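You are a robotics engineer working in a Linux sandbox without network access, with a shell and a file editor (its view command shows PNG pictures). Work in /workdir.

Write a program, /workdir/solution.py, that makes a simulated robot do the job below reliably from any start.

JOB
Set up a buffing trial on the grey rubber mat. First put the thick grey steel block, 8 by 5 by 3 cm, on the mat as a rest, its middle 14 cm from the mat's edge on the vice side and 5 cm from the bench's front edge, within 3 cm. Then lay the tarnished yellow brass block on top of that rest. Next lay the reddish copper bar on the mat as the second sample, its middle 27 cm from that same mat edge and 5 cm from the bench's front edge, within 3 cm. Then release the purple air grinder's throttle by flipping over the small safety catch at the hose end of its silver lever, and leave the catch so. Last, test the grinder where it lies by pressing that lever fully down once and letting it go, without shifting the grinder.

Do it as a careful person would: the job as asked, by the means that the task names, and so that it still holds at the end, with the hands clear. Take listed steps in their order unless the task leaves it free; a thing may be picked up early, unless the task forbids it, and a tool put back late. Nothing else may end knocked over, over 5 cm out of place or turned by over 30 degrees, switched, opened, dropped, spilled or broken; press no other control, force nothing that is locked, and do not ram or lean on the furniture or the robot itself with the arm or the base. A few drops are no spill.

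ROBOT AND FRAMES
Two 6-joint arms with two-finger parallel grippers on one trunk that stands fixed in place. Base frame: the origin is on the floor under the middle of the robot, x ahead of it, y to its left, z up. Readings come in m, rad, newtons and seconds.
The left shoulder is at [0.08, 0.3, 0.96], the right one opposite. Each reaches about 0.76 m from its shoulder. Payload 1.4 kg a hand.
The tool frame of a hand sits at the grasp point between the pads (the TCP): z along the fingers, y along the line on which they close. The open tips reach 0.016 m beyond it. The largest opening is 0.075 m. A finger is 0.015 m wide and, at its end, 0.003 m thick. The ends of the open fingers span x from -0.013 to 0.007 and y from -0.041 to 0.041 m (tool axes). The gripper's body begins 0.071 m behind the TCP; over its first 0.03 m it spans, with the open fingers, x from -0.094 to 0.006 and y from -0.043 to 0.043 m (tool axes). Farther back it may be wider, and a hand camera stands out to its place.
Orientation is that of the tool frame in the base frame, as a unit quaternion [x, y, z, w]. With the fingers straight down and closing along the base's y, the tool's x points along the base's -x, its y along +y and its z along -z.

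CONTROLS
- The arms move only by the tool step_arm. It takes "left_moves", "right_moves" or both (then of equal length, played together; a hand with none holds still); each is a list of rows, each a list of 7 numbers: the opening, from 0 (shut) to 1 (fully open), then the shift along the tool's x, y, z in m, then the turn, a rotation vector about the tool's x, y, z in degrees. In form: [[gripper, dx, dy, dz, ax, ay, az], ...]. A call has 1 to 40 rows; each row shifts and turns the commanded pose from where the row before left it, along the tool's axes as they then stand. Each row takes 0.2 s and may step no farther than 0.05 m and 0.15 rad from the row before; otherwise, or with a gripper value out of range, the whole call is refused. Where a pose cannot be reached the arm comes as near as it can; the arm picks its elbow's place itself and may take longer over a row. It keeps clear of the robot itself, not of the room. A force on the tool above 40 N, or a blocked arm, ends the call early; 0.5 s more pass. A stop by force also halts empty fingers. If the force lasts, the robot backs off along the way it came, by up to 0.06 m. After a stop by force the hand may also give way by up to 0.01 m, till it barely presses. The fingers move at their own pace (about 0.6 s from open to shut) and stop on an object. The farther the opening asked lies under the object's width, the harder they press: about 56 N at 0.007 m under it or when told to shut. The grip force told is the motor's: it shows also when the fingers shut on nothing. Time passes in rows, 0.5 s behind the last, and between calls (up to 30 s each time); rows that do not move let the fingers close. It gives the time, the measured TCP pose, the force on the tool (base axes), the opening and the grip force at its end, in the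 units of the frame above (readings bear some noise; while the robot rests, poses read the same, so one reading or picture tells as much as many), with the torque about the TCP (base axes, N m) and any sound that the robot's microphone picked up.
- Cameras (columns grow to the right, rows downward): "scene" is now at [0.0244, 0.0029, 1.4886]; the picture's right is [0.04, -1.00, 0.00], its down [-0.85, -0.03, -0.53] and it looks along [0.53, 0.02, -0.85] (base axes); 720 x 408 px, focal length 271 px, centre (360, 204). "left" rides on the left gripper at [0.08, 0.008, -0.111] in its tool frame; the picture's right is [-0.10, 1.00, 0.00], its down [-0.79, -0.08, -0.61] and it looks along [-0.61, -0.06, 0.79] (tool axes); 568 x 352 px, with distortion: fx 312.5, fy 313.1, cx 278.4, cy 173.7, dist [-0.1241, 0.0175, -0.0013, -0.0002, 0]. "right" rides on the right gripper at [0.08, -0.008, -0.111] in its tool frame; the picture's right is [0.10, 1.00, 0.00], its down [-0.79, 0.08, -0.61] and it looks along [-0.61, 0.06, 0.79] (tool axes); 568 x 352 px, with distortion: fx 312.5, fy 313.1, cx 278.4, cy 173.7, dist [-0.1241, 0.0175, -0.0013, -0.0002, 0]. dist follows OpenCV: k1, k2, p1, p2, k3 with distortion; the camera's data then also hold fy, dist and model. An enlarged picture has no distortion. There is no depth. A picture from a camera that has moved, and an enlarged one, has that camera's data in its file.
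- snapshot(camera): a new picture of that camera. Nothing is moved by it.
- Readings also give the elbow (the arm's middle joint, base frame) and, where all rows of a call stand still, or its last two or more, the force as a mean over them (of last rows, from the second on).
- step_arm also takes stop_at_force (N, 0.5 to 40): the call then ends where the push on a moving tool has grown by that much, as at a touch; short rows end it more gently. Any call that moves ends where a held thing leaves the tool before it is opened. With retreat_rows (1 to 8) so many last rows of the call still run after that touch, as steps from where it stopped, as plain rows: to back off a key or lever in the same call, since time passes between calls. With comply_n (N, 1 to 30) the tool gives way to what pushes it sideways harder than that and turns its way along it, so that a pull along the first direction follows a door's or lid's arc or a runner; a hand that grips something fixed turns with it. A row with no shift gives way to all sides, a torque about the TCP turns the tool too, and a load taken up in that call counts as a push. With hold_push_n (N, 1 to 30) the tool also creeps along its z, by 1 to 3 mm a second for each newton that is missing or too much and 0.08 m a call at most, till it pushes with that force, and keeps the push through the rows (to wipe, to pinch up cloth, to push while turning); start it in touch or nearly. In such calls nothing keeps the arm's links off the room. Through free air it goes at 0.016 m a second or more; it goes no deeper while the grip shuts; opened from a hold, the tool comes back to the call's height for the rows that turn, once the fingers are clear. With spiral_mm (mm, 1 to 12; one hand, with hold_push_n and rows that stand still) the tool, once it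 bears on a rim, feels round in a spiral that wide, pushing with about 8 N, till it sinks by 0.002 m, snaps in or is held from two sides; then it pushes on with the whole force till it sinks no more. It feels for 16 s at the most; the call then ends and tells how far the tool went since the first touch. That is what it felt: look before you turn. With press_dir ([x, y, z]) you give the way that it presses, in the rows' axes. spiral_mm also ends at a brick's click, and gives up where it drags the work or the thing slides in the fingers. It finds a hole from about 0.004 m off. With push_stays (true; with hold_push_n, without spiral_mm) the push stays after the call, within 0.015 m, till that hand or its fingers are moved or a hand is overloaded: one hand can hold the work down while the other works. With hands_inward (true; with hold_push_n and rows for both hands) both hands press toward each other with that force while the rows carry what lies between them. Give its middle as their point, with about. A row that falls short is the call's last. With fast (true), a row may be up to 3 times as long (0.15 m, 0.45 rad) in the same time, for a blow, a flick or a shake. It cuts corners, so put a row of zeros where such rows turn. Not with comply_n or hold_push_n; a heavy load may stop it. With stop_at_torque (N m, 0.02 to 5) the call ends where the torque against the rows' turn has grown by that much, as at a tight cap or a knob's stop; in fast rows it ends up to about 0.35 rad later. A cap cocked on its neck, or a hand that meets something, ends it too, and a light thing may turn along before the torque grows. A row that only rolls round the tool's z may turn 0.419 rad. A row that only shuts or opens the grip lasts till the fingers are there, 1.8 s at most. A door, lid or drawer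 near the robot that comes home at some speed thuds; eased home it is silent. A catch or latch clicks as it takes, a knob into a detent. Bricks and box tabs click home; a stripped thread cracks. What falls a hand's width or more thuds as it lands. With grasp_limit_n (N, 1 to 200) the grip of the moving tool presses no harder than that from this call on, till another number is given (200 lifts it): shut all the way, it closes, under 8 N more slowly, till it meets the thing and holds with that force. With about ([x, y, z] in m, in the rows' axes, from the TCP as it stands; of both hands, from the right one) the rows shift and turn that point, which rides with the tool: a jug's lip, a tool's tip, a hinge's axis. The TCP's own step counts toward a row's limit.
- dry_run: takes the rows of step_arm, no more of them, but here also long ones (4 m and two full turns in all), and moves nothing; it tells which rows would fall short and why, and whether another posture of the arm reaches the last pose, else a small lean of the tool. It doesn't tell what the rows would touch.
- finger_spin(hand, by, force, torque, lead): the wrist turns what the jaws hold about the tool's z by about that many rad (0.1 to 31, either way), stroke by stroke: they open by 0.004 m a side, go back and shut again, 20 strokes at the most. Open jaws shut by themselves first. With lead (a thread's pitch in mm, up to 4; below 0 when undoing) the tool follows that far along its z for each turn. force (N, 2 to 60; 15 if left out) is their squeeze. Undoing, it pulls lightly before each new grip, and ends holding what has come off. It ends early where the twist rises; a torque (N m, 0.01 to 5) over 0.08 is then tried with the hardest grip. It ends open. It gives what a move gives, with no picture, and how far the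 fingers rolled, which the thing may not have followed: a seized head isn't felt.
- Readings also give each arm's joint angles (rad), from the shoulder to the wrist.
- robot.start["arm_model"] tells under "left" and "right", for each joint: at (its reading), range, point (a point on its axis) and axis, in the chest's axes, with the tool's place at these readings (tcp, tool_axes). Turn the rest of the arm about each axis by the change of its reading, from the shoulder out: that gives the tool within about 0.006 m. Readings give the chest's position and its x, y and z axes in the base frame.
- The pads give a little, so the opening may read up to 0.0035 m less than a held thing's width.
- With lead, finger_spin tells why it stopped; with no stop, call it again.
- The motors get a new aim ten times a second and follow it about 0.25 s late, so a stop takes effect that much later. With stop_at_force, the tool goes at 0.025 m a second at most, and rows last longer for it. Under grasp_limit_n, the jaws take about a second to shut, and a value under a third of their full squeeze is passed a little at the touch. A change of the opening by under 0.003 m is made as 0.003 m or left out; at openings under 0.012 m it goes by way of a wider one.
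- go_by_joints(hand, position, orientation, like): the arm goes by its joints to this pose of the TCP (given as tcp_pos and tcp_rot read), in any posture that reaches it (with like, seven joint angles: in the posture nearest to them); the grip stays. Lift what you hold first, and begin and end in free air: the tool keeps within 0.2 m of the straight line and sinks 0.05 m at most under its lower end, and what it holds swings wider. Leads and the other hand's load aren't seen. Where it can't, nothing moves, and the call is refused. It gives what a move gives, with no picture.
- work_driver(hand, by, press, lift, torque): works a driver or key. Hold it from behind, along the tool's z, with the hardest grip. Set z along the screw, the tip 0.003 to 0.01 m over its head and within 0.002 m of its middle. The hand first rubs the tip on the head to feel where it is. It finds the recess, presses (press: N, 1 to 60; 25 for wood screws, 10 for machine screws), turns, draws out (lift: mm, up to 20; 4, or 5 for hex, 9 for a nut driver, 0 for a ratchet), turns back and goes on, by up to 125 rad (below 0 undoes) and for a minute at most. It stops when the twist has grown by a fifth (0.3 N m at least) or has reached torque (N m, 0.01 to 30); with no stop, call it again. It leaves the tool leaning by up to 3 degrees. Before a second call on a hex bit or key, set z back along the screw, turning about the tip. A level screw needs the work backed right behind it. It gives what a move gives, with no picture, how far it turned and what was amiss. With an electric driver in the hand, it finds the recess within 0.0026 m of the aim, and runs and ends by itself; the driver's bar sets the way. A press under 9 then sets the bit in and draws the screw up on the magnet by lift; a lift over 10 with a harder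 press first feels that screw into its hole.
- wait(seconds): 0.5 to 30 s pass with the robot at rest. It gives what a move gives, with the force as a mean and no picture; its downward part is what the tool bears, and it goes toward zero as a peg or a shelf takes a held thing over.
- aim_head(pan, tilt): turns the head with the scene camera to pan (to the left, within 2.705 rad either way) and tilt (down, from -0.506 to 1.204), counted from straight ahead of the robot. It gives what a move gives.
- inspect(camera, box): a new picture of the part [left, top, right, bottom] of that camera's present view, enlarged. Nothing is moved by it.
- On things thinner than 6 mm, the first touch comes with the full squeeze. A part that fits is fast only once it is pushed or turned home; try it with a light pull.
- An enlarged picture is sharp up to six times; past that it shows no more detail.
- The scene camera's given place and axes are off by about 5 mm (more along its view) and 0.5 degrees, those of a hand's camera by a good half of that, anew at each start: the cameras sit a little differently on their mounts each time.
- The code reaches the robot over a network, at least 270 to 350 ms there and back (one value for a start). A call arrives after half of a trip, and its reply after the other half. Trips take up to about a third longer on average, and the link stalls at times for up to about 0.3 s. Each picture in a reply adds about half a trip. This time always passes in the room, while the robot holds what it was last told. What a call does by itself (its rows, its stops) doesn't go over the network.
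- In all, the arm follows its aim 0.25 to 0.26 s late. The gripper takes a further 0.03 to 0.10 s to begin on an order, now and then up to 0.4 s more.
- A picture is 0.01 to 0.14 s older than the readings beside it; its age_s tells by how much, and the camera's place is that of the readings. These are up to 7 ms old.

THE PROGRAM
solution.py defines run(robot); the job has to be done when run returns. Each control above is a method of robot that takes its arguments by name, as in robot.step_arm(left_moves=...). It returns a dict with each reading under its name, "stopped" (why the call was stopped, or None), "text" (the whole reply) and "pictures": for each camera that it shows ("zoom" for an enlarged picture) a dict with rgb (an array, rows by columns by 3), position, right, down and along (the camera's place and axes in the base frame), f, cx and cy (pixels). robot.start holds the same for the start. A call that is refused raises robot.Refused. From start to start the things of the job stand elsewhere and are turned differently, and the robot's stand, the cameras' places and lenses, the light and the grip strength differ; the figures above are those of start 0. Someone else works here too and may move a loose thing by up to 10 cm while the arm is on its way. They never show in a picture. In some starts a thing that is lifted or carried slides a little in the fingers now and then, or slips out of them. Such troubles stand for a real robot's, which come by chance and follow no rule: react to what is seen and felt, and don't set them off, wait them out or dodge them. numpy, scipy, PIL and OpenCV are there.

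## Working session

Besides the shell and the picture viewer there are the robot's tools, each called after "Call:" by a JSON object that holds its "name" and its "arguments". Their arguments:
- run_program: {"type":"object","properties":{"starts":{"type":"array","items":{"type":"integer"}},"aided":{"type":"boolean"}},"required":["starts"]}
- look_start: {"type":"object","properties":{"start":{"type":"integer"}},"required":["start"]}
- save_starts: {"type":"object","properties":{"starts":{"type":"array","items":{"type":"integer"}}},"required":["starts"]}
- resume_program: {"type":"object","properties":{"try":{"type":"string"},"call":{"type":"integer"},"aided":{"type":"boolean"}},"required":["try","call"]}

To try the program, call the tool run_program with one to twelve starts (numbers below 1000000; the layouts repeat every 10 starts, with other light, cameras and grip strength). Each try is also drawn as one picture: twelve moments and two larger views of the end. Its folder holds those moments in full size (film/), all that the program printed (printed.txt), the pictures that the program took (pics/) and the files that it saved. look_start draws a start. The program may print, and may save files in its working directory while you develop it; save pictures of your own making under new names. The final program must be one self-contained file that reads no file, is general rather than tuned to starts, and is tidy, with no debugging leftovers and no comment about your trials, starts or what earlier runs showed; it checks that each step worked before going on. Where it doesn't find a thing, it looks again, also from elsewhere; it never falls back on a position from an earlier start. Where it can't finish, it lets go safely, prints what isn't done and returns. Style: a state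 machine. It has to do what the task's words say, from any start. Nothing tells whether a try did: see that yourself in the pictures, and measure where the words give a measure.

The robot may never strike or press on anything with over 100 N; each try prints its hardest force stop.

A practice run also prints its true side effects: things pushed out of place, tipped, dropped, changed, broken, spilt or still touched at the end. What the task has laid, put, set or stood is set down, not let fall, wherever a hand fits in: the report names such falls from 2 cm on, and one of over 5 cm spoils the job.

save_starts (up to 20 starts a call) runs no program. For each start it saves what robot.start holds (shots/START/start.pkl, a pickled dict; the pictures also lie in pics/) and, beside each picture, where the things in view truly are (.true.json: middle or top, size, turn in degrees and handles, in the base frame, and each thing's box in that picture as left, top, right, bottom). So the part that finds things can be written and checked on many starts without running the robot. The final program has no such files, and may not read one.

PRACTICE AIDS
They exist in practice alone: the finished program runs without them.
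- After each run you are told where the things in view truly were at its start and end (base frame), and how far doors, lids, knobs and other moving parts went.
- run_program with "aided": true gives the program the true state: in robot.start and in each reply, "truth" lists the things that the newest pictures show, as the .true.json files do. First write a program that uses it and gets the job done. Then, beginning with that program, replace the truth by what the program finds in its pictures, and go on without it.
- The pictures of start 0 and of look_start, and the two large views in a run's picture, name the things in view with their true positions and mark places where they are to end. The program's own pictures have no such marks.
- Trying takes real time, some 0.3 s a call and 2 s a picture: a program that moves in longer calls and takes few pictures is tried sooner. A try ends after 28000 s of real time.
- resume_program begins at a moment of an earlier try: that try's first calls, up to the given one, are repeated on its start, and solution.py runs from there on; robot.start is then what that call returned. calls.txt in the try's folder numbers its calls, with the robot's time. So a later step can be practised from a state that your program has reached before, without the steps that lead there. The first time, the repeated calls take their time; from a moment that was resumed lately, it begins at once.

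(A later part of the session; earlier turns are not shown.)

View /tmp/m0.png

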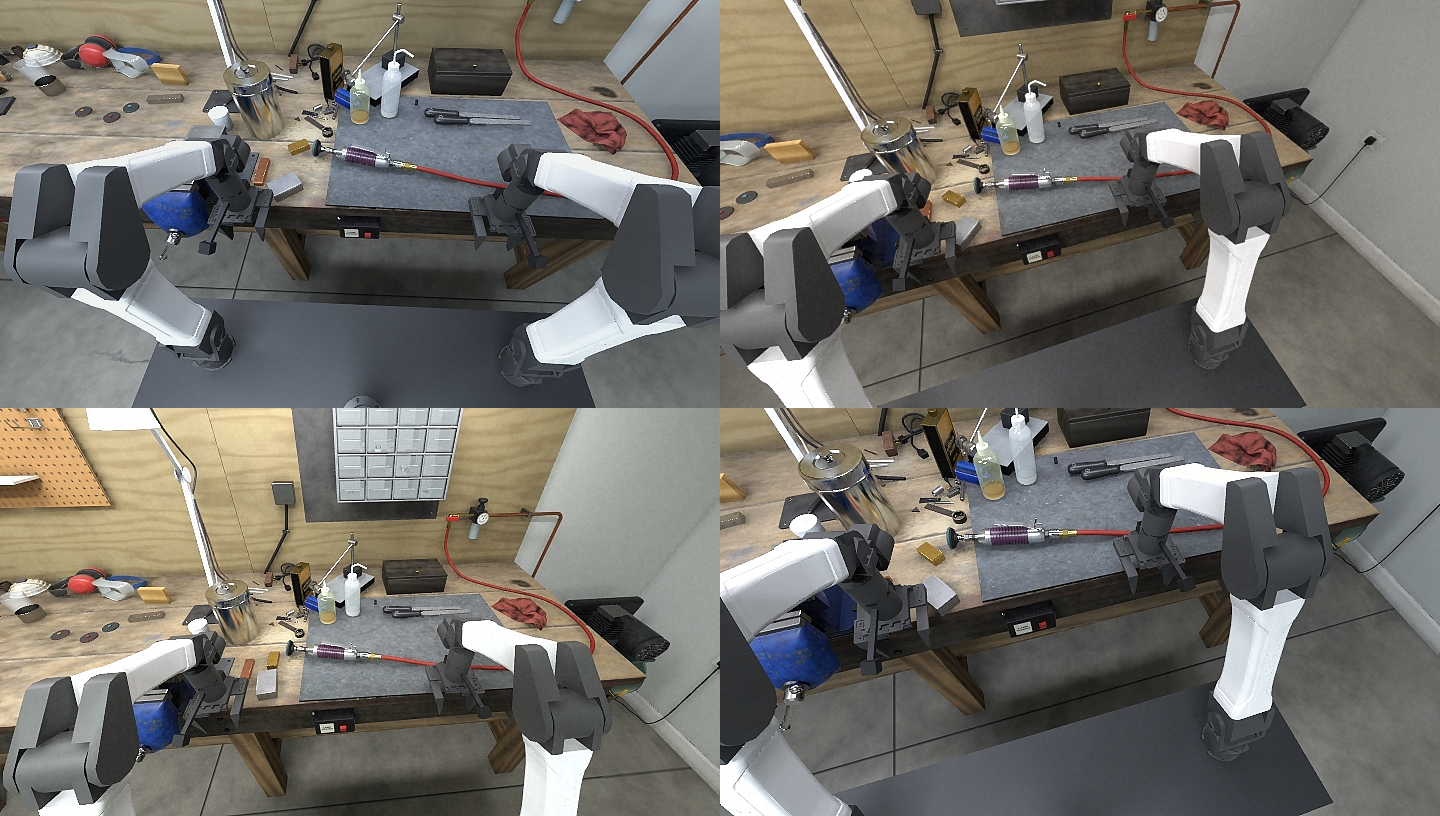

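View /tmp/m1.png

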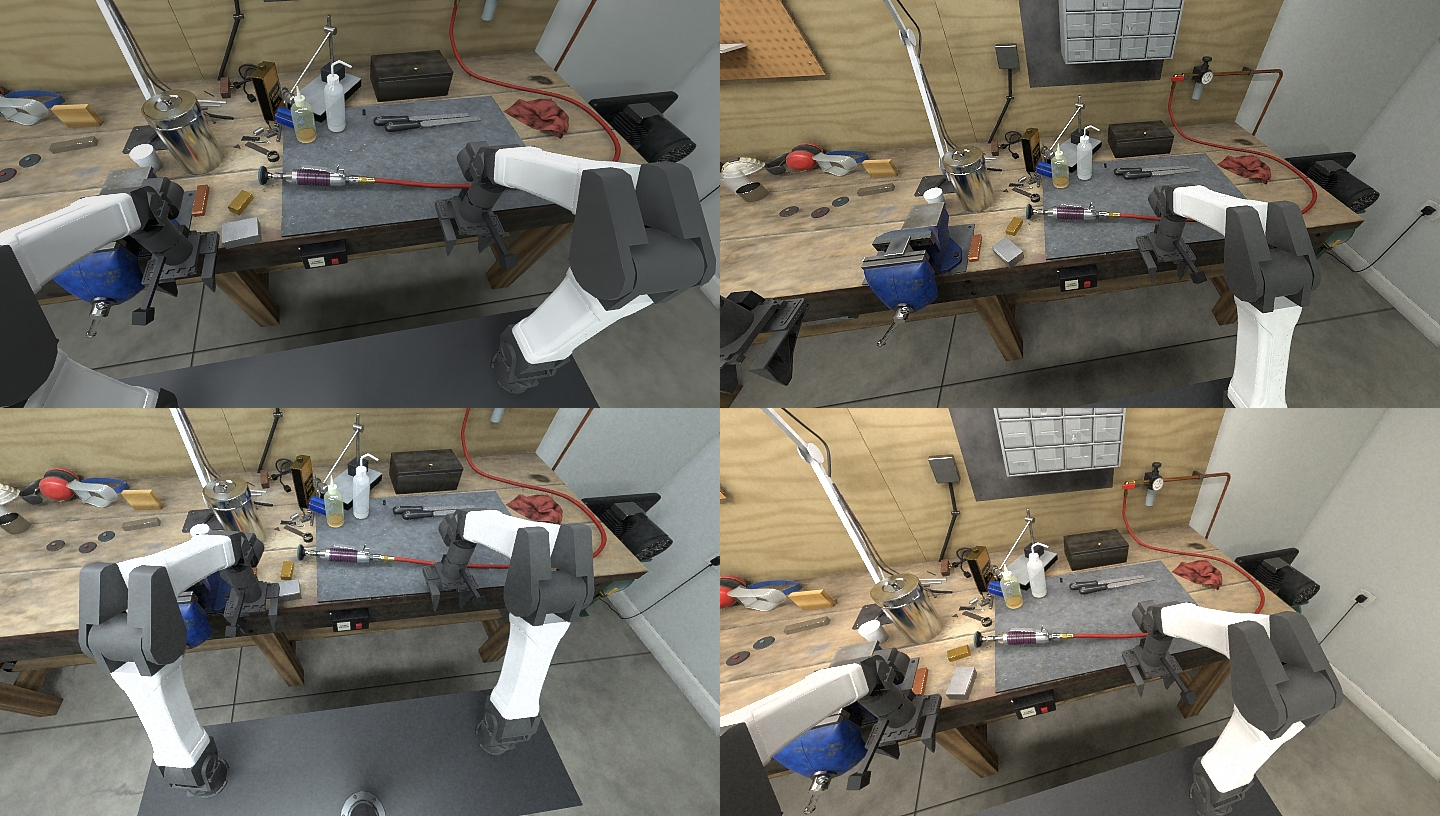

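View /tmp/m2.png

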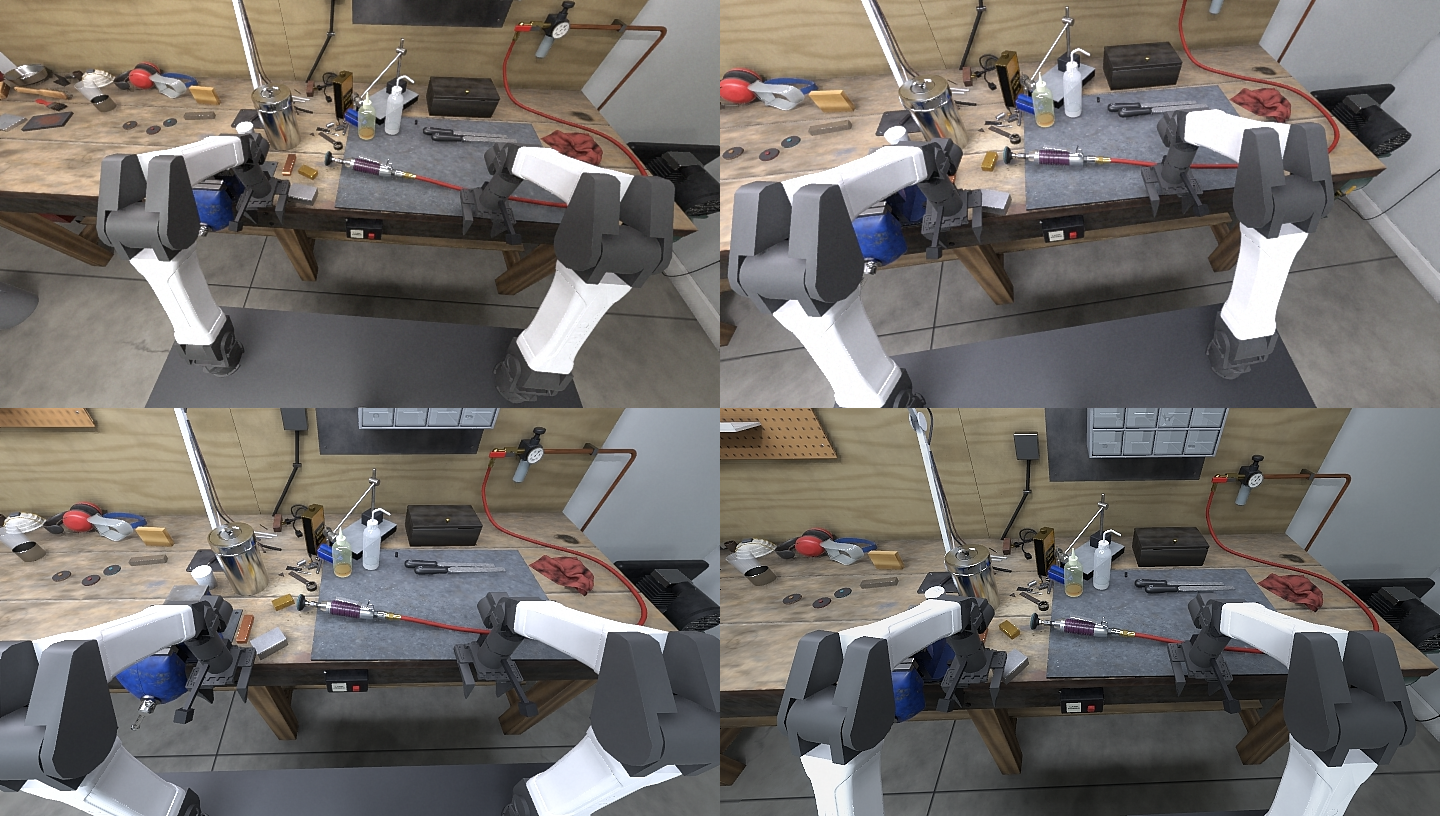

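```bash
cd /workdir; python3 -c "
import json,pickle,numpy as np
np.set_printoptions(precision=3,suppress=True,linewidth=200)
for k in range(20):
    s=pickle.load(open(f'shots/{k}/start.pkl','rb'))
    T={}
    for c in ['scene','left','right']:
        for t in json.load(open(f'shots/{k}/pics/000_{c}.true.json'))['things']:
            T.setdefault(t['name']+('_top' if 'top' in t else ''),t)
    p=s['pictures']['scene']
    print('---',k,'L',s['left_tcp_pos'],s['left_tcp_rot'],'R',s['right_tcp_pos'],s['right_tcp_rot'],'head',s['head pan, tilt'],p['position'],p['f'],s['chest position'])
    for n in ['rough steel block','tarnished brass block','tarnished copper bar','air die grinder','rubber bench mat','stainless rag can']:
        if n in T: print('   ',n,T[n]['centre'],T[n]['size'],T[n]['yaw'])
    for n in ['throttle lever','vice jaw']:
        if n in T: print('   ',n,T[n]['centre'],T[n].get('pivot'),T[n]['axis'],T[n]['now'])
    print('   ',T.get('rubber bench mat_top'))
    print('   ',[n for n in T if n not in ['rough steel block','tarnished brass block','tarnished copper bar','air die grinder','rubber bench mat','stainless rag can','throttle lever','vice jaw','rubber bench mat_top','vice handle','vice tommy bar','air hose coupler','fine buffing disc','grinder spindle','coupler locking sleeve','lamp power switch']])
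"
```

```text
--- 0 L [0.3066, 0.2998, 0.8852] [0.004, 1.0, 0.003, 0.003] R [0.307, -0.3026, 0.8847] [0.0, 1.0, -0.003, 0.003] head [0.04, 1.018] [0.024 0.003 1.489] 271.2 [0.0001, 0.0001, 0.96]
    rough steel block [0.453, 0.228, 0.895] [0.08, 0.05, 0.03] -55.0
    tarnished brass block [0.605, 0.217, 0.89] [0.06, 0.03, 0.02] 121.0
    tarnished copper bar [0.508, 0.307, 0.888] [0.09, 0.025, 0.016] 0.0
    air die grinder [0.552, 0.007, 0.912] [0.041, 0.049, 0.185] -12.0
    rubber bench mat [0.631, -0.244, 0.884] [0.712, 0.465, 0.008] -91.0
    stainless rag can [0.7, 0.34, 0.971] [0.117, 0.117, 0.182] -90.0
    throttle lever [0.551, 0.001, 0.942] [0.541, -0.046, 0.933] [-0.98, 0.21, 0.0] -0.0
    vice jaw [0.368, 0.438, 0.955] None [-1.0, 0.0, 0.0] -0.0004
    {'name': 'rubber bench mat', 'top': [0.475, -0.16, 0.888], 'size': [0.44, 0.12], 'yaw': -90.0}
    []
--- 1 L [0.3892, 0.2216, 0.8895] [0.0, 1.0, -0.004, 0.005] R [0.3975, -0.3022, 0.8868] [0.0, 1.0, 0.0, -0.001] head [-0.295, 0.887] [ 0.029 -0.023  1.498] 274.4 [0.0002, 0.0001, 0.9599]
    rough steel block [0.488, 0.159, 0.895] [0.08, 0.05, 0.03] -40.0
    tarnished brass block [0.622, 0.182, 0.89] [0.06, 0.03, 0.02] 45.0
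    tarnished copper bar [0.588, 0.26, 0.888] [0.09, 0.025, 0.016] 0.0
    air die grinder [0.602, -0.043, 0.912] [0.041, 0.049, 0.185] -12.0
    rubber bench mat [0.681, -0.294, 0.884] [0.712, 0.465, 0.008] -91.0
    throttle lever [0.601, -0.049, 0.942] [0.591, -0.096, 0.933] [-0.98, 0.21, 0.0] -0.0
    vice jaw [0.418, 0.388, 0.955] None [-1.0, 0.0, 0.0] -0.0004
    {'name': 'rubber bench mat', 'top': [0.525, -0.21, 0.888], 'size': [0.44, 0.12], 'yaw': -90.0}
    ['steel bushing']
--- 2 L [0.3975, 0.3021, 0.8857] [0.001, 1.0, 0.003, 0.002] R [0.3979, -0.3005, 0.8844] [-0.001, 1.0, 0.003, 0.002] head [-0.093, 0.679] [ 0.042 -0.008  1.516] 261.9 [-0.0001, -0.0002, 0.9599]
    rough steel block [0.511, 0.207, 0.895] [0.08, 0.05, 0.03] -173.0
    tarnished brass block [0.606, 0.208, 0.89] [0.06, 0.03, 0.02] -180.0
    tarnished copper bar [0.568, 0.281, 0.888] [0.09, 0.025, 0.016] 0.0
    air die grinder [0.602, 0.007, 0.912] [0.041, 0.049, 0.185] -12.0
    rubber bench mat [0.681, -0.244, 0.884] [0.712, 0.465, 0.008] -91.0
    stainless rag can [0.75, 0.34, 0.971] [0.117, 0.117, 0.182] -90.0
    throttle lever [0.601, 0.001, 0.942] [0.591, -0.046, 0.933] [-0.98, 0.21, 0.0] -0.0
    vice jaw [0.418, 0.438, 0.955] None [-1.0, 0.0, 0.0] -0.0004
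    {'name': 'rubber bench mat', 'top': [0.525, -0.16, 0.888], 'size': [0.44, 0.12], 'yaw': -90.0}
    []
--- 3 L [0.3877, 0.2244, 0.885] [-0.001, 1.0, 0.003, 0.0] R [0.3973, -0.2995, 0.8844] [-0.004, 1.0, -0.004, 0.001] head [-0.286, 1.028] [ 0.021 -0.02   1.488] 332.5 [0.0001, -0.0, 0.9601]
    rough steel block [0.491, 0.155, 0.895] [0.08, 0.05, 0.03] 34.0
    tarnished brass block [0.618, 0.163, 0.89] [0.06, 0.03, 0.02] 36.0
    tarnished copper bar [0.529, 0.266, 0.888] [0.09, 0.025, 0.016] 0.0
    air die grinder [0.602, -0.043, 0.912] [0.041, 0.049, 0.185] -12.0
    rubber bench mat [0.681, -0.294, 0.884] [0.712, 0.465, 0.008] -91.0
    throttle lever [0.601, -0.049, 0.942] [0.591, -0.096, 0.933] [-0.98, 0.21, 0.0] -0.0
    vice jaw [0.418, 0.388, 0.955] None [-1.0, 0.0, 0.0] -0.0004
    {'name': 'rubber bench mat', 'top': [0.525, -0.21, 0.888], 'size': [0.44, 0.12], 'yaw': -90.0}
    ['steel bushing']
--- 4 L [0.3061, 0.3002, 0.885] [0.005, 1.0, 0.003, 0.001] R [0.3064, -0.301, 0.8846] [0.0, 1.0, 0.001, 0.002] head [-0.152, 0.937] [ 0.029 -0.011  1.494] 295.8 [-0.0001, -0.0001, 0.96]
    rough steel block [0.424, 0.205, 0.895] [0.08, 0.05, 0.03] 96.0
    tarnished brass block [0.519, 0.216, 0.89] [0.06, 0.03, 0.02] -33.0
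    tarnished copper bar [0.544, 0.318, 0.888] [0.09, 0.025, 0.016] 0.0
    air die grinder [0.552, 0.007, 0.912] [0.041, 0.049, 0.185] -12.0
    rubber bench mat [0.631, -0.244, 0.884] [0.712, 0.465, 0.008] -91.0
    stainless rag can [0.7, 0.34, 0.971] [0.117, 0.117, 0.182] -90.0
    throttle lever [0.551, 0.001, 0.942] [0.541, -0.046, 0.933] [-0.98, 0.21, 0.0] -0.0
    vice jaw [0.368, 0.438, 0.955] None [-1.0, 0.0, 0.0] -0.0004
    {'name': 'rubber bench mat', 'top': [0.475, -0.16, 0.888], 'size': [0.44, 0.12], 'yaw': -90.0}
    []
--- 5 L [0.2367, 0.4631, 1.0348] [-0.003, 1.0, 0.005, 0.0] R [0.3979, -0.3, 0.8842] [-0.004, 1.0, -0.003, 0.002] head [-0.14, 0.735] [ 0.039 -0.012  1.511] 266.1 [-0.0, -0.0, 0.9601]
    rough steel block [0.54, 0.121, 0.895] [0.08, 0.05, 0.03] -142.0
    tarnished brass block [0.645, 0.107, 0.89] [0.06, 0.03, 0.02] -25.0
    tarnished copper bar [0.578, 0.218, 0.888] [0.09, 0.025, 0.016] 0.0
    air die grinder [0.652, -0.093, 0.912] [0.041, 0.049, 0.185] -12.0
    rubber bench mat [0.731, -0.344, 0.884] [0.712, 0.465, 0.008] -91.0
    throttle lever [0.651, -0.099, 0.942] [0.641, -0.146, 0.933] [-0.98, 0.21, 0.0] -0.0
    vice jaw [0.468, 0.338, 0.955] None [-1.0, 0.0, 0.0] -0.0004
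    {'name': 'rubber bench mat', 'top': [0.575, -0.26, 0.888], 'size': [0.44, 0.12], 'yaw': -90.0}
    ['throttle safety catch', 'aluminium workpiece']
--- 6 L [0.3892, 0.2214, 0.8852] [-0.001, 1.0, -0.004, 0.004] R [0.3992, -0.3032, 0.8846] [0.0, 1.0, -0.004, 0.004] head [-0.117, 1.005] [ 0.025 -0.008  1.49 ] 258.9 [0.0001, -0.0001, 0.96]
    rough steel block [0.498, 0.153, 0.895] [0.08, 0.05, 0.03] -85.0
    tarnished brass block [0.582, 0.153, 0.89] [0.06, 0.03, 0.02] -8.0
    air die grinder [0.602, -0.043, 0.912] [0.041, 0.049, 0.185] -12.0
    rubber bench mat [0.681, -0.294, 0.884] [0.712, 0.465, 0.008] -91.0
    stainless rag can [0.75, 0.29, 0.971] [0.117, 0.117, 0.182] -90.0
    throttle lever [0.601, -0.049, 0.942] [0.591, -0.096, 0.933] [-0.98, 0.21, 0.0] -0.0
    vice jaw [0.418, 0.388, 0.955] None [-1.0, 0.0, 0.0] -0.0004
    {'name': 'rubber bench mat', 'top': [0.525, -0.21, 0.888], 'size': [0.44, 0.12], 'yaw': -90.0}
    ['steel bushing', 'broad file']
--- 7 L [0.3077, 0.3011, 0.8852] [0.003, 1.0, 0.006, 0.005] R [0.3064, -0.2983, 0.8844] [-0.004, 1.0, 0.003, 0.002] head [-0.257, 0.785] [ 0.035 -0.021  1.507] 249.2 [-0.0, -0.0002, 0.9601]
    rough steel block [0.452, 0.2, 0.895] [0.08, 0.05, 0.03] -15.0
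    tarnished brass block [0.562, 0.218, 0.89] [0.06, 0.03, 0.02] 98.0
    tarnished copper bar [0.486, 0.315, 0.888] [0.09, 0.025, 0.016] 0.0
    air die grinder [0.552, 0.007, 0.912] [0.041, 0.049, 0.185] -12.0
    rubber bench mat [0.631, -0.244, 0.884] [0.712, 0.465, 0.008] -91.0
    stainless rag can [0.7, 0.34, 0.971] [0.117, 0.117, 0.182] -90.0
    throttle lever [0.551, 0.001, 0.942] [0.541, -0.046, 0.933] [-0.98, 0.21, 0.0] -0.0
    vice jaw [0.368, 0.438, 0.955] None [-1.0, 0.0, 0.0] -0.0004
    {'name': 'rubber bench mat', 'top': [0.475, -0.16, 0.888], 'size': [0.44, 0.12], 'yaw': -90.0}
    []
--- 8 L [0.3957, 0.2995, 0.8858] [0.003, 1.0, -0.003, -0.003] R [0.398, -0.3002, 0.8856] [-0.004, 1.0, -0.003, 0.004] head [0.068, 0.944] [0.029 0.005 1.494] 246.7 [-0.0, 0.0, 0.96]
    rough steel block [0.49, 0.217, 0.895] [0.08, 0.05, 0.03] -100.0
    tarnished brass block [0.587, 0.221, 0.89] [0.06, 0.03, 0.02] -116.0
    tarnished copper bar [0.618, 0.291, 0.888] [0.09, 0.025, 0.016] 0.0
    air die grinder [0.602, 0.007, 0.912] [0.041, 0.049, 0.185] -12.0
    rubber bench mat [0.681, -0.244, 0.884] [0.712, 0.465, 0.008] -91.0
    throttle lever [0.601, 0.001, 0.942] [0.591, -0.046, 0.933] [-0.98, 0.21, 0.0] -0.0
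    vice jaw [0.418, 0.438, 0.955] None [-1.0, 0.0, 0.0] -0.0004
    {'name': 'rubber bench mat', 'top': [0.525, -0.16, 0.888], 'size': [0.44, 0.12], 'yaw': -90.0}
    ['aluminium workpiece']
--- 9 L [0.387, 0.2216, 0.8855] [0.002, 1.0, -0.003, -0.001] R [0.3982, -0.2995, 0.8842] [-0.006, 1.0, -0.003, 0.003] head [-0.148, 0.956] [ 0.028 -0.011  1.493] 287.9 [0.0001, -0.0, 0.96]
    rough steel block [0.486, 0.148, 0.895] [0.08, 0.05, 0.03] 71.0
    tarnished brass block [0.638, 0.162, 0.89] [0.06, 0.03, 0.02] -15.0
    tarnished copper bar [0.591, 0.27, 0.888] [0.09, 0.025, 0.016] 0.0
    air die grinder [0.602, -0.043, 0.912] [0.041, 0.049, 0.185] -12.0
    rubber bench mat [0.681, -0.294, 0.884] [0.712, 0.465, 0.008] -91.0
    throttle lever [0.601, -0.049, 0.942] [0.591, -0.096, 0.933] [-0.98, 0.21, 0.0] -0.0
    vice jaw [0.418, 0.388, 0.955] None [-1.0, 0.0, 0.0] -0.0004
    {'name': 'rubber bench mat', 'top': [0.525, -0.21, 0.888], 'size': [0.44, 0.12], 'yaw': -90.0}
    ['steel bushing']
--- 10 L [0.3062, 0.3004, 0.8848] [0.003, 1.0, 0.003, 0.002] R [0.3072, -0.3012, 0.8843] [0.0, 1.0, 0.0, 0.003] head [-0.024, 0.859] [ 0.034 -0.002  1.5  ] 272.2 [-0.0001, -0.0001, 0.96]
    rough steel block [0.453, 0.228, 0.895] [0.08, 0.05, 0.03] -55.0
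    tarnished brass block [0.605, 0.217, 0.89] [0.06, 0.03, 0.02] 121.0
    tarnished copper bar [0.508, 0.307, 0.888] [0.09, 0.025, 0.016] 0.0
    air die grinder [0.552, 0.007, 0.912] [0.041, 0.049, 0.185] -12.0
    rubber bench mat [0.631, -0.244, 0.884] [0.712, 0.465, 0.008] -91.0
    stainless rag can [0.7, 0.34, 0.971] [0.117, 0.117, 0.182] -90.0
    throttle lever [0.551, 0.001, 0.942] [0.541, -0.046, 0.933] [-0.98, 0.21, 0.0] -0.0
    vice jaw [0.368, 0.438, 0.955] None [-1.0, 0.0, 0.0] -0.0004
    {'name': 'rubber bench mat', 'top': [0.475, -0.16, 0.888], 'size': [0.44, 0.12], 'yaw': -90.0}
    []
--- 11 L [0.3896, 0.2185, 0.8932] [0.0, 1.0, -0.004, 0.005] R [0.4007, -0.299, 0.8899] [-0.005, 1.0, -0.003, 0.006] head [-0.033, 0.768] [ 0.038 -0.003  1.508] 286.7 [-0.0002, -0.0001, 0.96]
    rough steel block [0.488, 0.159, 0.895] [0.08, 0.05, 0.03] -40.0
    tarnished brass block [0.622, 0.182, 0.89] [0.06, 0.03, 0.02] 45.0
    tarnished copper bar [0.588, 0.26, 0.888] [0.09, 0.025, 0.016] 0.0
    air die grinder [0.602, -0.043, 0.912] [0.041, 0.049, 0.185] -12.0
    rubber bench mat [0.681, -0.294, 0.884] [0.712, 0.465, 0.008] -91.0
    stainless rag can [0.75, 0.29, 0.971] [0.117, 0.117, 0.182] -90.0
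    throttle lever [0.601, -0.049, 0.942] [0.591, -0.096, 0.933] [-0.98, 0.21, 0.0] -0.0
    vice jaw [0.418, 0.388, 0.955] None [-1.0, 0.0, 0.0] -0.0004
    {'name': 'rubber bench mat', 'top': [0.525, -0.21, 0.888], 'size': [0.44, 0.12], 'yaw': -90.0}
    ['steel bushing']
--- 12 L [0.3974, 0.3004, 0.8862] [0.001, 1.0, -0.002, 0.002] R [0.3977, -0.3007, 0.8848] [-0.001, 1.0, 0.004, 0.002] head [-0.237, 0.946] [ 0.027 -0.018  1.494] 281.1 [0.0001, -0.0001, 0.9601]
    rough steel block [0.511, 0.207, 0.895] [0.08, 0.05, 0.03] -173.0
    tarnished brass block [0.606, 0.208, 0.89] [0.06, 0.03, 0.02] -180.0
    tarnished copper bar [0.568, 0.281, 0.888] [0.09, 0.025, 0.016] 0.0
    air die grinder [0.602, 0.007, 0.912] [0.041, 0.049, 0.185] -12.0
    rubber bench mat [0.681, -0.244, 0.884] [0.712, 0.465, 0.008] -91.0
    throttle lever [0.601, 0.001, 0.942] [0.591, -0.046, 0.933] [-0.98, 0.21, 0.0] -0.0
    vice jaw [0.418, 0.438, 0.955] None [-1.0, 0.0, 0.0] -0.0004
    {'name': 'rubber bench mat', 'top': [0.525, -0.16, 0.888], 'size': [0.44, 0.12], 'yaw': -90.0}
    ['aluminium workpiece']
--- 13 L [0.3872, 0.2226, 0.8852] [-0.001, 1.0, -0.003, -0.001] R [0.3973, -0.2994, 0.8845] [-0.004, 1.0, -0.004, 0.0] head [-0.297, 1.038] [ 0.02  -0.02   1.487] 290.2 [-0.0001, 0.0, 0.96]
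    rough steel block [0.491, 0.155, 0.895] [0.08, 0.05, 0.03] 34.0
    tarnished brass block [0.618, 0.163, 0.89] [0.06, 0.03, 0.02] 36.0
    tarnished copper bar [0.529, 0.266, 0.888] [0.09, 0.025, 0.016] 0.0
    air die grinder [0.602, -0.043, 0.912] [0.041, 0.049, 0.185] -12.0
    rubber bench mat [0.681, -0.294, 0.884] [0.712, 0.465, 0.008] -91.0
    throttle lever [0.601, -0.049, 0.942] [0.591, -0.096, 0.933] [-0.98, 0.21, 0.0] -0.0
    vice jaw [0.418, 0.388, 0.955] None [-1.0, 0.0, 0.0] -0.0004
    {'name': 'rubber bench mat', 'top': [0.525, -0.21, 0.888], 'size': [0.44, 0.12], 'yaw': -90.0}
    ['steel bushing']
--- 14 L [0.3059, 0.3004, 0.8852] [0.001, 1.0, -0.003, 0.001] R [0.3063, -0.3018, 0.8845] [0.0, 1.0, -0.001, 0.002] head [-0.202, 0.962] [ 0.026 -0.015  1.493] 294.2 [0.0001, 0.0001, 0.9598]
    rough steel block [0.424, 0.205, 0.895] [0.08, 0.05, 0.03] 96.0
    tarnished brass block [0.519, 0.216, 0.89] [0.06, 0.03, 0.02] -33.0
    tarnished copper bar [0.544, 0.318, 0.888] [0.09, 0.025, 0.016] 0.0
    air die grinder [0.552, 0.007, 0.912] [0.041, 0.049, 0.185] -12.0
    rubber bench mat [0.631, -0.244, 0.884] [0.712, 0.465, 0.008] -91.0
    stainless rag can [0.7, 0.34, 0.971] [0.117, 0.117, 0.182] -90.0
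    throttle lever [0.551, 0.001, 0.942] [0.541, -0.046, 0.933] [-0.98, 0.21, 0.0] -0.0
    vice jaw [0.368, 0.438, 0.955] None [-1.0, 0.0, 0.0] -0.0004
    {'name': 'rubber bench mat', 'top': [0.475, -0.16, 0.888], 'size': [0.44, 0.12], 'yaw': -90.0}
    []
--- 15 L [0.2368, 0.4629, 1.0346] [-0.003, 1.0, 0.005, -0.001] R [0.3977, -0.3023, 0.8844] [0.0, 1.0, 0.0, 0.002] head [-0.237, 0.735] [ 0.038 -0.02   1.511] 288.4 [0.0, 0.0, 0.9601]
    rough steel block [0.54, 0.121, 0.895] [0.08, 0.05, 0.03] -142.0
    tarnished brass block [0.645, 0.107, 0.89] [0.06, 0.03, 0.02] -25.0
    tarnished copper bar [0.578, 0.218, 0.888] [0.09, 0.025, 0.016] 0.0
    air die grinder [0.652, -0.093, 0.912] [0.041, 0.049, 0.185] -12.0
    rubber bench mat [0.731, -0.344, 0.884] [0.712, 0.465, 0.008] -91.0
    throttle lever [0.651, -0.099, 0.942] [0.641, -0.146, 0.933] [-0.98, 0.21, 0.0] -0.0
    vice jaw [0.468, 0.338, 0.955] None [-1.0, 0.0, 0.0] -0.0004
    {'name': 'rubber bench mat', 'top': [0.575, -0.26, 0.888], 'size': [0.44, 0.12], 'yaw': -90.0}
    ['throttle safety catch', 'aluminium workpiece']
--- 16 L [0.3899, 0.2239, 0.8838] [-0.001, 1.0, 0.003, 0.005] R [0.3987, -0.3032, 0.884] [0.0, 1.0, -0.004, 0.003] head [-0.045, 0.789] [ 0.038 -0.004  1.506] 286.1 [0.0001, -0.0003, 0.9599]
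    rough steel block [0.498, 0.153, 0.895] [0.08, 0.05, 0.03] -85.0
    tarnished brass block [0.582, 0.153, 0.89] [0.06, 0.03, 0.02] -8.0
    tarnished copper bar [0.564, 0.261, 0.888] [0.09, 0.025, 0.016] 0.0
    air die grinder [0.602, -0.043, 0.912] [0.041, 0.049, 0.185] -12.0
    rubber bench mat [0.681, -0.294, 0.884] [0.712, 0.465, 0.008] -91.0
    stainless rag can [0.75, 0.29, 0.971] [0.117, 0.117, 0.182] -90.0
    throttle lever [0.601, -0.049, 0.942] [0.591, -0.096, 0.933] [-0.98, 0.21, 0.0] -0.0
    vice jaw [0.418, 0.388, 0.955] None [-1.0, 0.0, 0.0] -0.0004
    {'name': 'rubber bench mat', 'top': [0.525, -0.21, 0.888], 'size': [0.44, 0.12], 'yaw': -90.0}
    ['steel bushing', 'broad file']
--- 17 L [0.3075, 0.3003, 0.8851] [0.004, 1.0, 0.003, 0.004] R [0.3066, -0.2984, 0.8844] [-0.004, 1.0, 0.003, 0.002] head [0.103, 1.035] [0.023 0.007 1.487] 334.9 [-0.0, -0.0, 0.9601]
    rough steel block [0.452, 0.2, 0.895] [0.08, 0.05, 0.03] -15.0
    tarnished brass block [0.562, 0.218, 0.89] [0.06, 0.03, 0.02] 98.0
    tarnished copper bar [0.486, 0.315, 0.888] [0.09, 0.025, 0.016] 0.0
    air die grinder [0.552, 0.007, 0.912] [0.041, 0.049, 0.185] -12.0
    rubber bench mat [0.631, -0.244, 0.884] [0.712, 0.465, 0.008] -91.0
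    stainless rag can [0.7, 0.34, 0.971] [0.117, 0.117, 0.182] -90.0
    throttle lever [0.551, 0.001, 0.942] [0.541, -0.046, 0.933] [-0.98, 0.21, 0.0] -0.0
    vice jaw [0.368, 0.438, 0.955] None [-1.0, 0.0, 0.0] -0.0004
    {'name': 'rubber bench mat', 'top': [0.475, -0.16, 0.888], 'size': [0.44, 0.12], 'yaw': -90.0}
    []
--- 18 L [0.396, 0.2979, 0.8865] [0.005, 1.0, -0.003, -0.001] R [0.3977, -0.3024, 0.8843] [-0.001, 1.0, -0.003, 0.002] head [0.066, 0.738] [0.04  0.006 1.51 ] 290.7 [-0.0002, 0.0, 0.96]
    rough steel block [0.49, 0.217, 0.895] [0.08, 0.05, 0.03] -100.0
    tarnished brass block [0.587, 0.221, 0.89] [0.06, 0.03, 0.02] -116.0
    tarnished copper bar [0.618, 0.291, 0.888] [0.09, 0.025, 0.016] 0.0
    air die grinder [0.602, 0.007, 0.912] [0.041, 0.049, 0.185] -12.0
    rubber bench mat [0.681, -0.244, 0.884] [0.712, 0.465, 0.008] -91.0
    stainless rag can [0.75, 0.34, 0.971] [0.117, 0.117, 0.182] -90.0
    throttle lever [0.601, 0.001, 0.942] [0.591, -0.046, 0.933] [-0.98, 0.21, 0.0] -0.0
    vice jaw [0.418, 0.438, 0.955] None [-1.0, 0.0, 0.0] -0.0004
    {'name': 'rubber bench mat', 'top': [0.525, -0.16, 0.888], 'size': [0.44, 0.12], 'yaw': -90.0}
    []
--- 19 L [0.3875, 0.2239, 0.8852] [0.001, 1.0, 0.004, 0.0] R [0.3983, -0.3032, 0.8844] [0.0, 1.0, -0.003, 0.002] head [-0.326, 1.065] [ 0.018 -0.022  1.485] 286.5 [-0.0, -0.0, 0.9601]
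    rough steel block [0.486, 0.148, 0.895] [0.08, 0.05, 0.03] 71.0
    tarnished brass block [0.638, 0.162, 0.89] [0.06, 0.03, 0.02] -15.0
    tarnished copper bar [0.591, 0.27, 0.888] [0.09, 0.025, 0.016] 0.0
    air die grinder [0.602, -0.043, 0.912] [0.041, 0.049, 0.185] -12.0
    rubber bench mat [0.681, -0.294, 0.884] [0.712, 0.465, 0.008] -91.0
    throttle lever [0.601, -0.049, 0.942] [0.591, -0.096, 0.933] [-0.98, 0.21, 0.0] -0.0
    vice jaw [0.418, 0.388, 0.955] None [-1.0, 0.0, 0.0] -0.0004
    {'name': 'rubber bench mat', 'top': [0.525, -0.21, 0.888], 'size': [0.44, 0.12], 'yaw': -90.0}
    ['aluminium workpiece']
```

Call:
{"name": "look_start", "arguments": {"start": 5}}

```text
clock: 0.0
left_tcp_pos: [0.2367, 0.4631, 1.0348]
left_tcp_rot: [-0.003, 1.0, 0.005, 0.0]
left_ft_force: [-0.5, 0.4, -0.3]
left_ft_torque: [0.02, -0.02, -0.01]
left_width: 0.075
left_finger_force: 0.1
left_joint angles: [-0.632, 0.023, 0.0, 1.585, 1.529, 1.58, -0.627]
left_elbow: [0.081, 0.3148, 1.2238]
right_tcp_pos: [0.3979, -0.3, 0.8842]
right_tcp_rot: [-0.004, 1.0, -0.003, 0.002]
right_ft_force: [0.1, 0.5, 0.2]
right_ft_torque: [0.01, 0.01, 0.01]
right_width: 0.075
right_finger_force: 0.0
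right_joint angles: [0.003, 0.468, 0.0, 1.628, 1.042, 1.576, -0.005]
right_elbow: [0.1989, -0.299, 1.196]
chest position: [-0.0, -0.0, 0.9601]
chest axes: [[1.0, 0.0, 0.0], [0.0, 1.0, 0.0], [0.0, 0.0, 1.0]]
head pan, tilt: [-0.14, 0.735]
pictures: runs/002_start5/pics/000_scene.png, runs/002_start5/pics/000_right.png, runs/002_start5/pics/000_left.png
```

```bash
cd /workdir; python3 -c "
import json
for t in json.load(open('shots/5/pics/000_scene.true.json'))['things']: print(t)
from PIL import Image
im=Image.open('shots/3/pics/000_scene.png').crop((190,80,400,190)).resize((1470,770),Image.LANCZOS); im.save('/tmp/a.png')
im=Image.open('shots/15/pics/000_scene.png').crop((60,130,420,340)).resize((1440,840),Image.LANCZOS); im.save('/tmp/b.png')
"
```

```text
{'name': 'rough steel block', 'centre': [0.54, 0.121, 0.895], 'size': [0.08, 0.05, 0.03], 'yaw': -142.0, 'tilt': 0, 'foot_top_z': [0.88, 0.91], 'box': [272, 237, 304, 269]}
{'name': 'rubber bench mat', 'top': [0.575, -0.26, 0.888], 'size': [0.44, 0.12], 'yaw': -90.0}
{'name': 'tarnished brass block', 'centre': [0.645, 0.107, 0.89], 'size': [0.06, 0.03, 0.02], 'yaw': -25.0, 'tilt': 0, 'foot_top_z': [0.88, 0.9], 'box': [285, 217, 303, 236]}
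{'name': 'tarnished copper bar', 'centre': [0.578, 0.218, 0.888], 'size': [0.09, 0.025, 0.016], 'yaw': 0.0, 'tilt': 0, 'foot_top_z': [0.88, 0.896], 'box': [248, 234, 262, 262]}
{'name': 'throttle safety catch', 'centre': [0.643, -0.137, 0.948], 'moves': 'turns', 'axis': [-0.98, 0.21, 0.0], 'pivot': [0.643, -0.134, 0.936], 'now': -0.0, 'shut_open': [0.0, 65.0]}
{'name': 'throttle lever', 'centre': [0.651, -0.099, 0.942], 'moves': 'turns', 'axis': [-0.98, 0.21, 0.0], 'pivot': [0.641, -0.146, 0.933], 'now': -0.0, 'shut_open': [0.0, 10.0], 'box': [341, 202, 375, 210]}
{'name': 'vice handle', 'centre': [0.374, 0.338, 0.933], 'handles': [[0.371, 0.411, 0.844]], 'moves': 'turns', 'axis': [-1.0, 0.0, 0.0], 'pivot': [0.371, 0.338, 0.933], 'now': -39.4, 'shut_open': [0.0, 360.0], 'box': [173, 303, 194, 324]}
{'name': 'vice tommy bar', 'centre': [0.371, 0.38, 0.882], 'moves': 'slides', 'axis': [0.0, -0.63, 0.77], 'now': -0.0, 'shut_open': [0.0, 0.132], 'box': [157, 305, 190, 347]}
{'name': 'lamp power switch', 'centre': [0.479, -0.1, 0.767], 'moves': 'turns', 'axis': [0.0, -1.0, 0.0], 'pivot': [0.484, -0.1, 0.768], 'now': 14.0, 'shut_open': [-14.0, 14.0], 'box': [364, 281, 371, 287]}
{'name': 'air hose coupler', 'centre': [0.63, -0.197, 0.908], 'size': [0.022, 0.019, 0.064], 'yaw': -12.0, 'tilt': 90, 'foot_top_z': [0.898, 0.917], 'box': [386, 212, 400, 218]}
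{'name': 'coupler locking sleeve', 'centre': [0.634, -0.176, 0.908], 'moves': 'slides', 'axis': [-0.21, -0.98, 0.0], 'now': -0.0, 'shut_open': [0.0, 0.005], 'box': [379, 211, 386, 218]}
{'name': 'vice jaw', 'centre': [0.468, 0.338, 0.955], 'moves': 'slides', 'axis': [-1.0, 0.0, 0.0], 'now': -0.0004, 'shut_open': [-0.036, 0.07], 'box': [141, 250, 218, 313]}
{'name': 'aluminium workpiece', 'centre': [0.48, 0.335, 1.023], 'size': [0.038, 0.052, 0.036], 'yaw': -90.0, 'tilt': 0, 'foot_top_z': [1.005, 1.041], 'box': [164, 236, 194, 258]}
{'name': 'rubber bench mat', 'centre': [0.731, -0.344, 0.884], 'size': [0.712, 0.465, 0.008], 'yaw': -91.0, 'tilt': 0, 'foot_top_z': [0.88, 0.888], 'box': [322, 153, 528, 260]}
{'name': 'air die grinder', 'centre': [0.652, -0.093, 0.912], 'size': [0.041, 0.049, 0.185], 'yaw': -12.0, 'tilt': 90, 'foot_top_z': [0.887, 0.937], 'box': [327, 206, 379, 220]}
{'name': 'grinder spindle', 'centre': [0.681, 0.036, 0.909], 'moves': 'turns', 'axis': [0.21, 0.98, 0.0], 'pivot': [0.672, -0.003, 0.909], 'now': 0.0, 'shut_open': [0.0, 360.0], 'box': [308, 205, 328, 219]}
```

View /tmp/a.png

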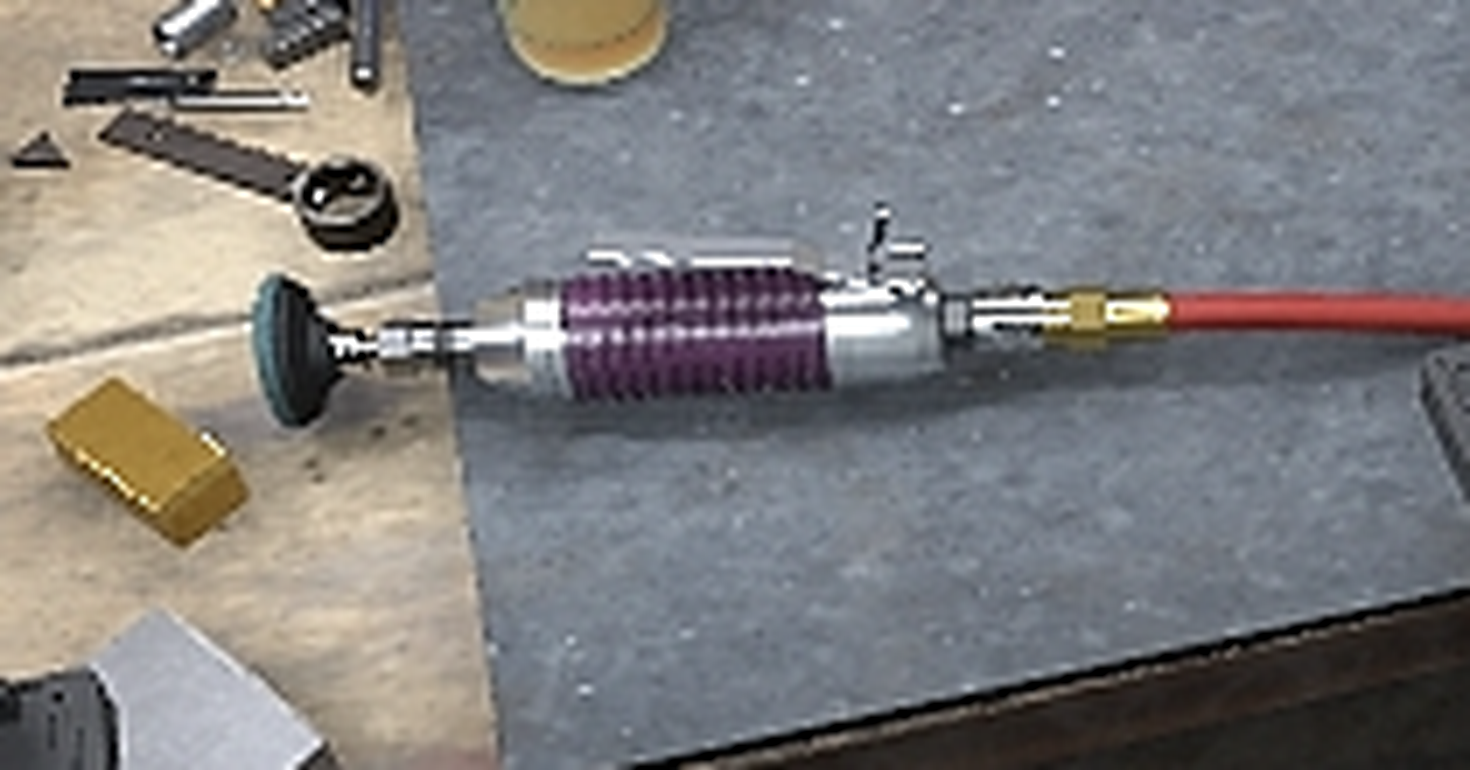

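View /tmp/b.png

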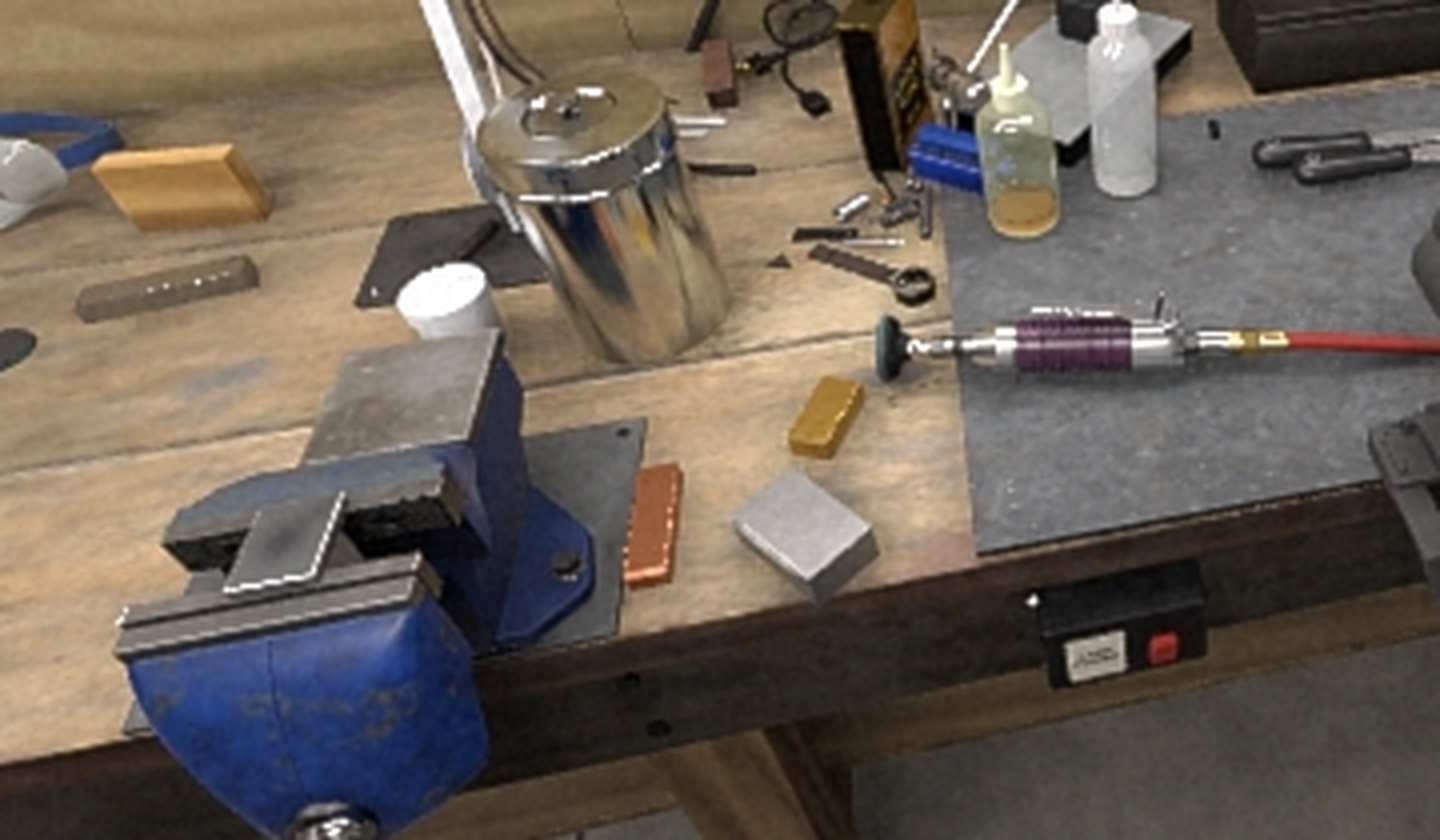

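```bash
mkdir -p /workdir/dev && cd /workdir && cat > dev/base.py <<'EOF'
import numpy as np, cv2, pickle, json
from scipy.spatial.transform import Rotation as Rot
np.set_printoptions(precision=4, suppress=True, linewidth=200)
DOWN = np.diag([-1.0, 1.0, -1.0])
def Rz(d): return Rot.from_euler('z', d, degrees=True).as_matrix()
def Ry(d): return Rot.from_euler('y', d, degrees=True).as_matrix()
def Rx(d): return Rot.from_euler('x', d, degrees=True).as_matrix()
class Arm:
    def __init__(s, robot, side):
        s.robot, s.side = robot, side
        s.r = robot.start
        s.p, s.R = s.pose()
        s.g = min(1.0, s.r[side+'_width']/0.075)
    def pose(s):
        return np.array(s.r[s.side+'_tcp_pos']), Rot.from_quat(s.r[s.side+'_tcp_rot']).as_matrix()
    def rows(s, p, R, g, step=0.03, turn=0.12):
        rv = Rot.from_matrix(s.R.T @ R).as_rotvec()
        n = int(max(1, np.ceil(np.linalg.norm(p-s.p)/step), np.ceil(np.linalg.norm(rv)/turn)))
        out = []; Rc = s.R
        for i in range(n):
            out.append([g, *(Rc.T @ (p-s.p)/n), *np.degrees(rv/n)])
            Rc = Rc @ Rot.from_rotvec(rv/n).as_matrix()
        return [[float(v) for v in r] for r in out]
    def go(s, p, R=None, g=None, step=0.03, hold=0, **kw):
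        p = np.array(p, float); R = s.R if R is None else R; g = s.g if g is None else g
        rows = s.rows(p, R, g, step) + [[g,0,0,0,0,0,0]]*hold
        for i in range(0, len(rows), 40):
            s.r = s.robot.step_arm(**{s.side+'_moves': rows[i:i+40]}, **kw)
        s.p, s.R, s.g = p, R, g
        q, Q = s.pose()
        print(s.side, 'cmd', p, 'err', (q-p)*1000, 'rot', np.degrees(Rot.from_matrix(Q@R.T).as_rotvec()).round(2), 'F', s.r[s.side+'_ft_force'], 'w', s.r[s.side+'_width'], s.r['stopped'], 't', s.r['clock'])
        return s.r
EOF
cat dev/base.py > solution.py; cat >> solution.py <<'EOF'
def proj(pic, P):
    d = np.array(P)-pic['position']
    return np.array([pic['cx']+pic['f']*(d@pic['right'])/(d@pic['along']), pic['cy']+pic['f']*(d@pic['down'])/(d@pic['along'])])
def run(robot):
    L, R = Arm(robot,'left'), Arm(robot,'right')
    print([k for k in robot.start]); print([a for a in dir(robot) if not a.startswith('_')])
    r = L.go(L.p+[-0.03,0,0.0], DOWN)
    print(r['text']); print(list(r), list(r['pictures']))
    L.go(L.p+[0,0,0.2]); L.go(L.p); L.go(L.p, hold=3)
    R.go(R.p+[0,0,0.15], DOWN)
    L.go([0.25,0.5,1.1])
    r = robot.aim_head(pan=0.1, tilt=0.85); print(r['text'], list(r['pictures']))
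    r = robot.snapshot(camera='scene'); pic = r['pictures']['scene']; print(r['text'])
    for P,h in [([0.55,0.0,0.92],60),([0.52,0.28,0.9],90),([0.48,0.42,0.95],90)]:
        u,v = proj(pic,P)
        r = robot.inspect(camera='scene', box=[int(u-h),int(v-h*0.567),int(u+h),int(v+h*0.567)])
        print(r['text'], {k:(v.shape if k=='rgb' else v) for k,v in r['pictures']['zoom'].items()})
    R.go([0.45,-0.1,1.02], DOWN)
    R.go([0.53,-0.02,0.99], DOWN)
    r = robot.snapshot(camera='right'); print(r['truth'])
    r = robot.inspect(camera='right', box=[140,88,424,264]); print({k:(v.shape if k=='rgb' else v) for k,v in r['pictures']['zoom'].items()})
    R.go([0.50,-0.03,0.97], Ry(-30)@DOWN)
    r = robot.snapshot(camera='right')
    r = robot.inspect(camera='right', box=[140,88,424,264])
    r = robot.snapshot(camera='scene')
    print(robot.dry_run(right_moves=[[1,0,0,0.5,0,0,0]]))
EOF
```

```text
(no output)
```

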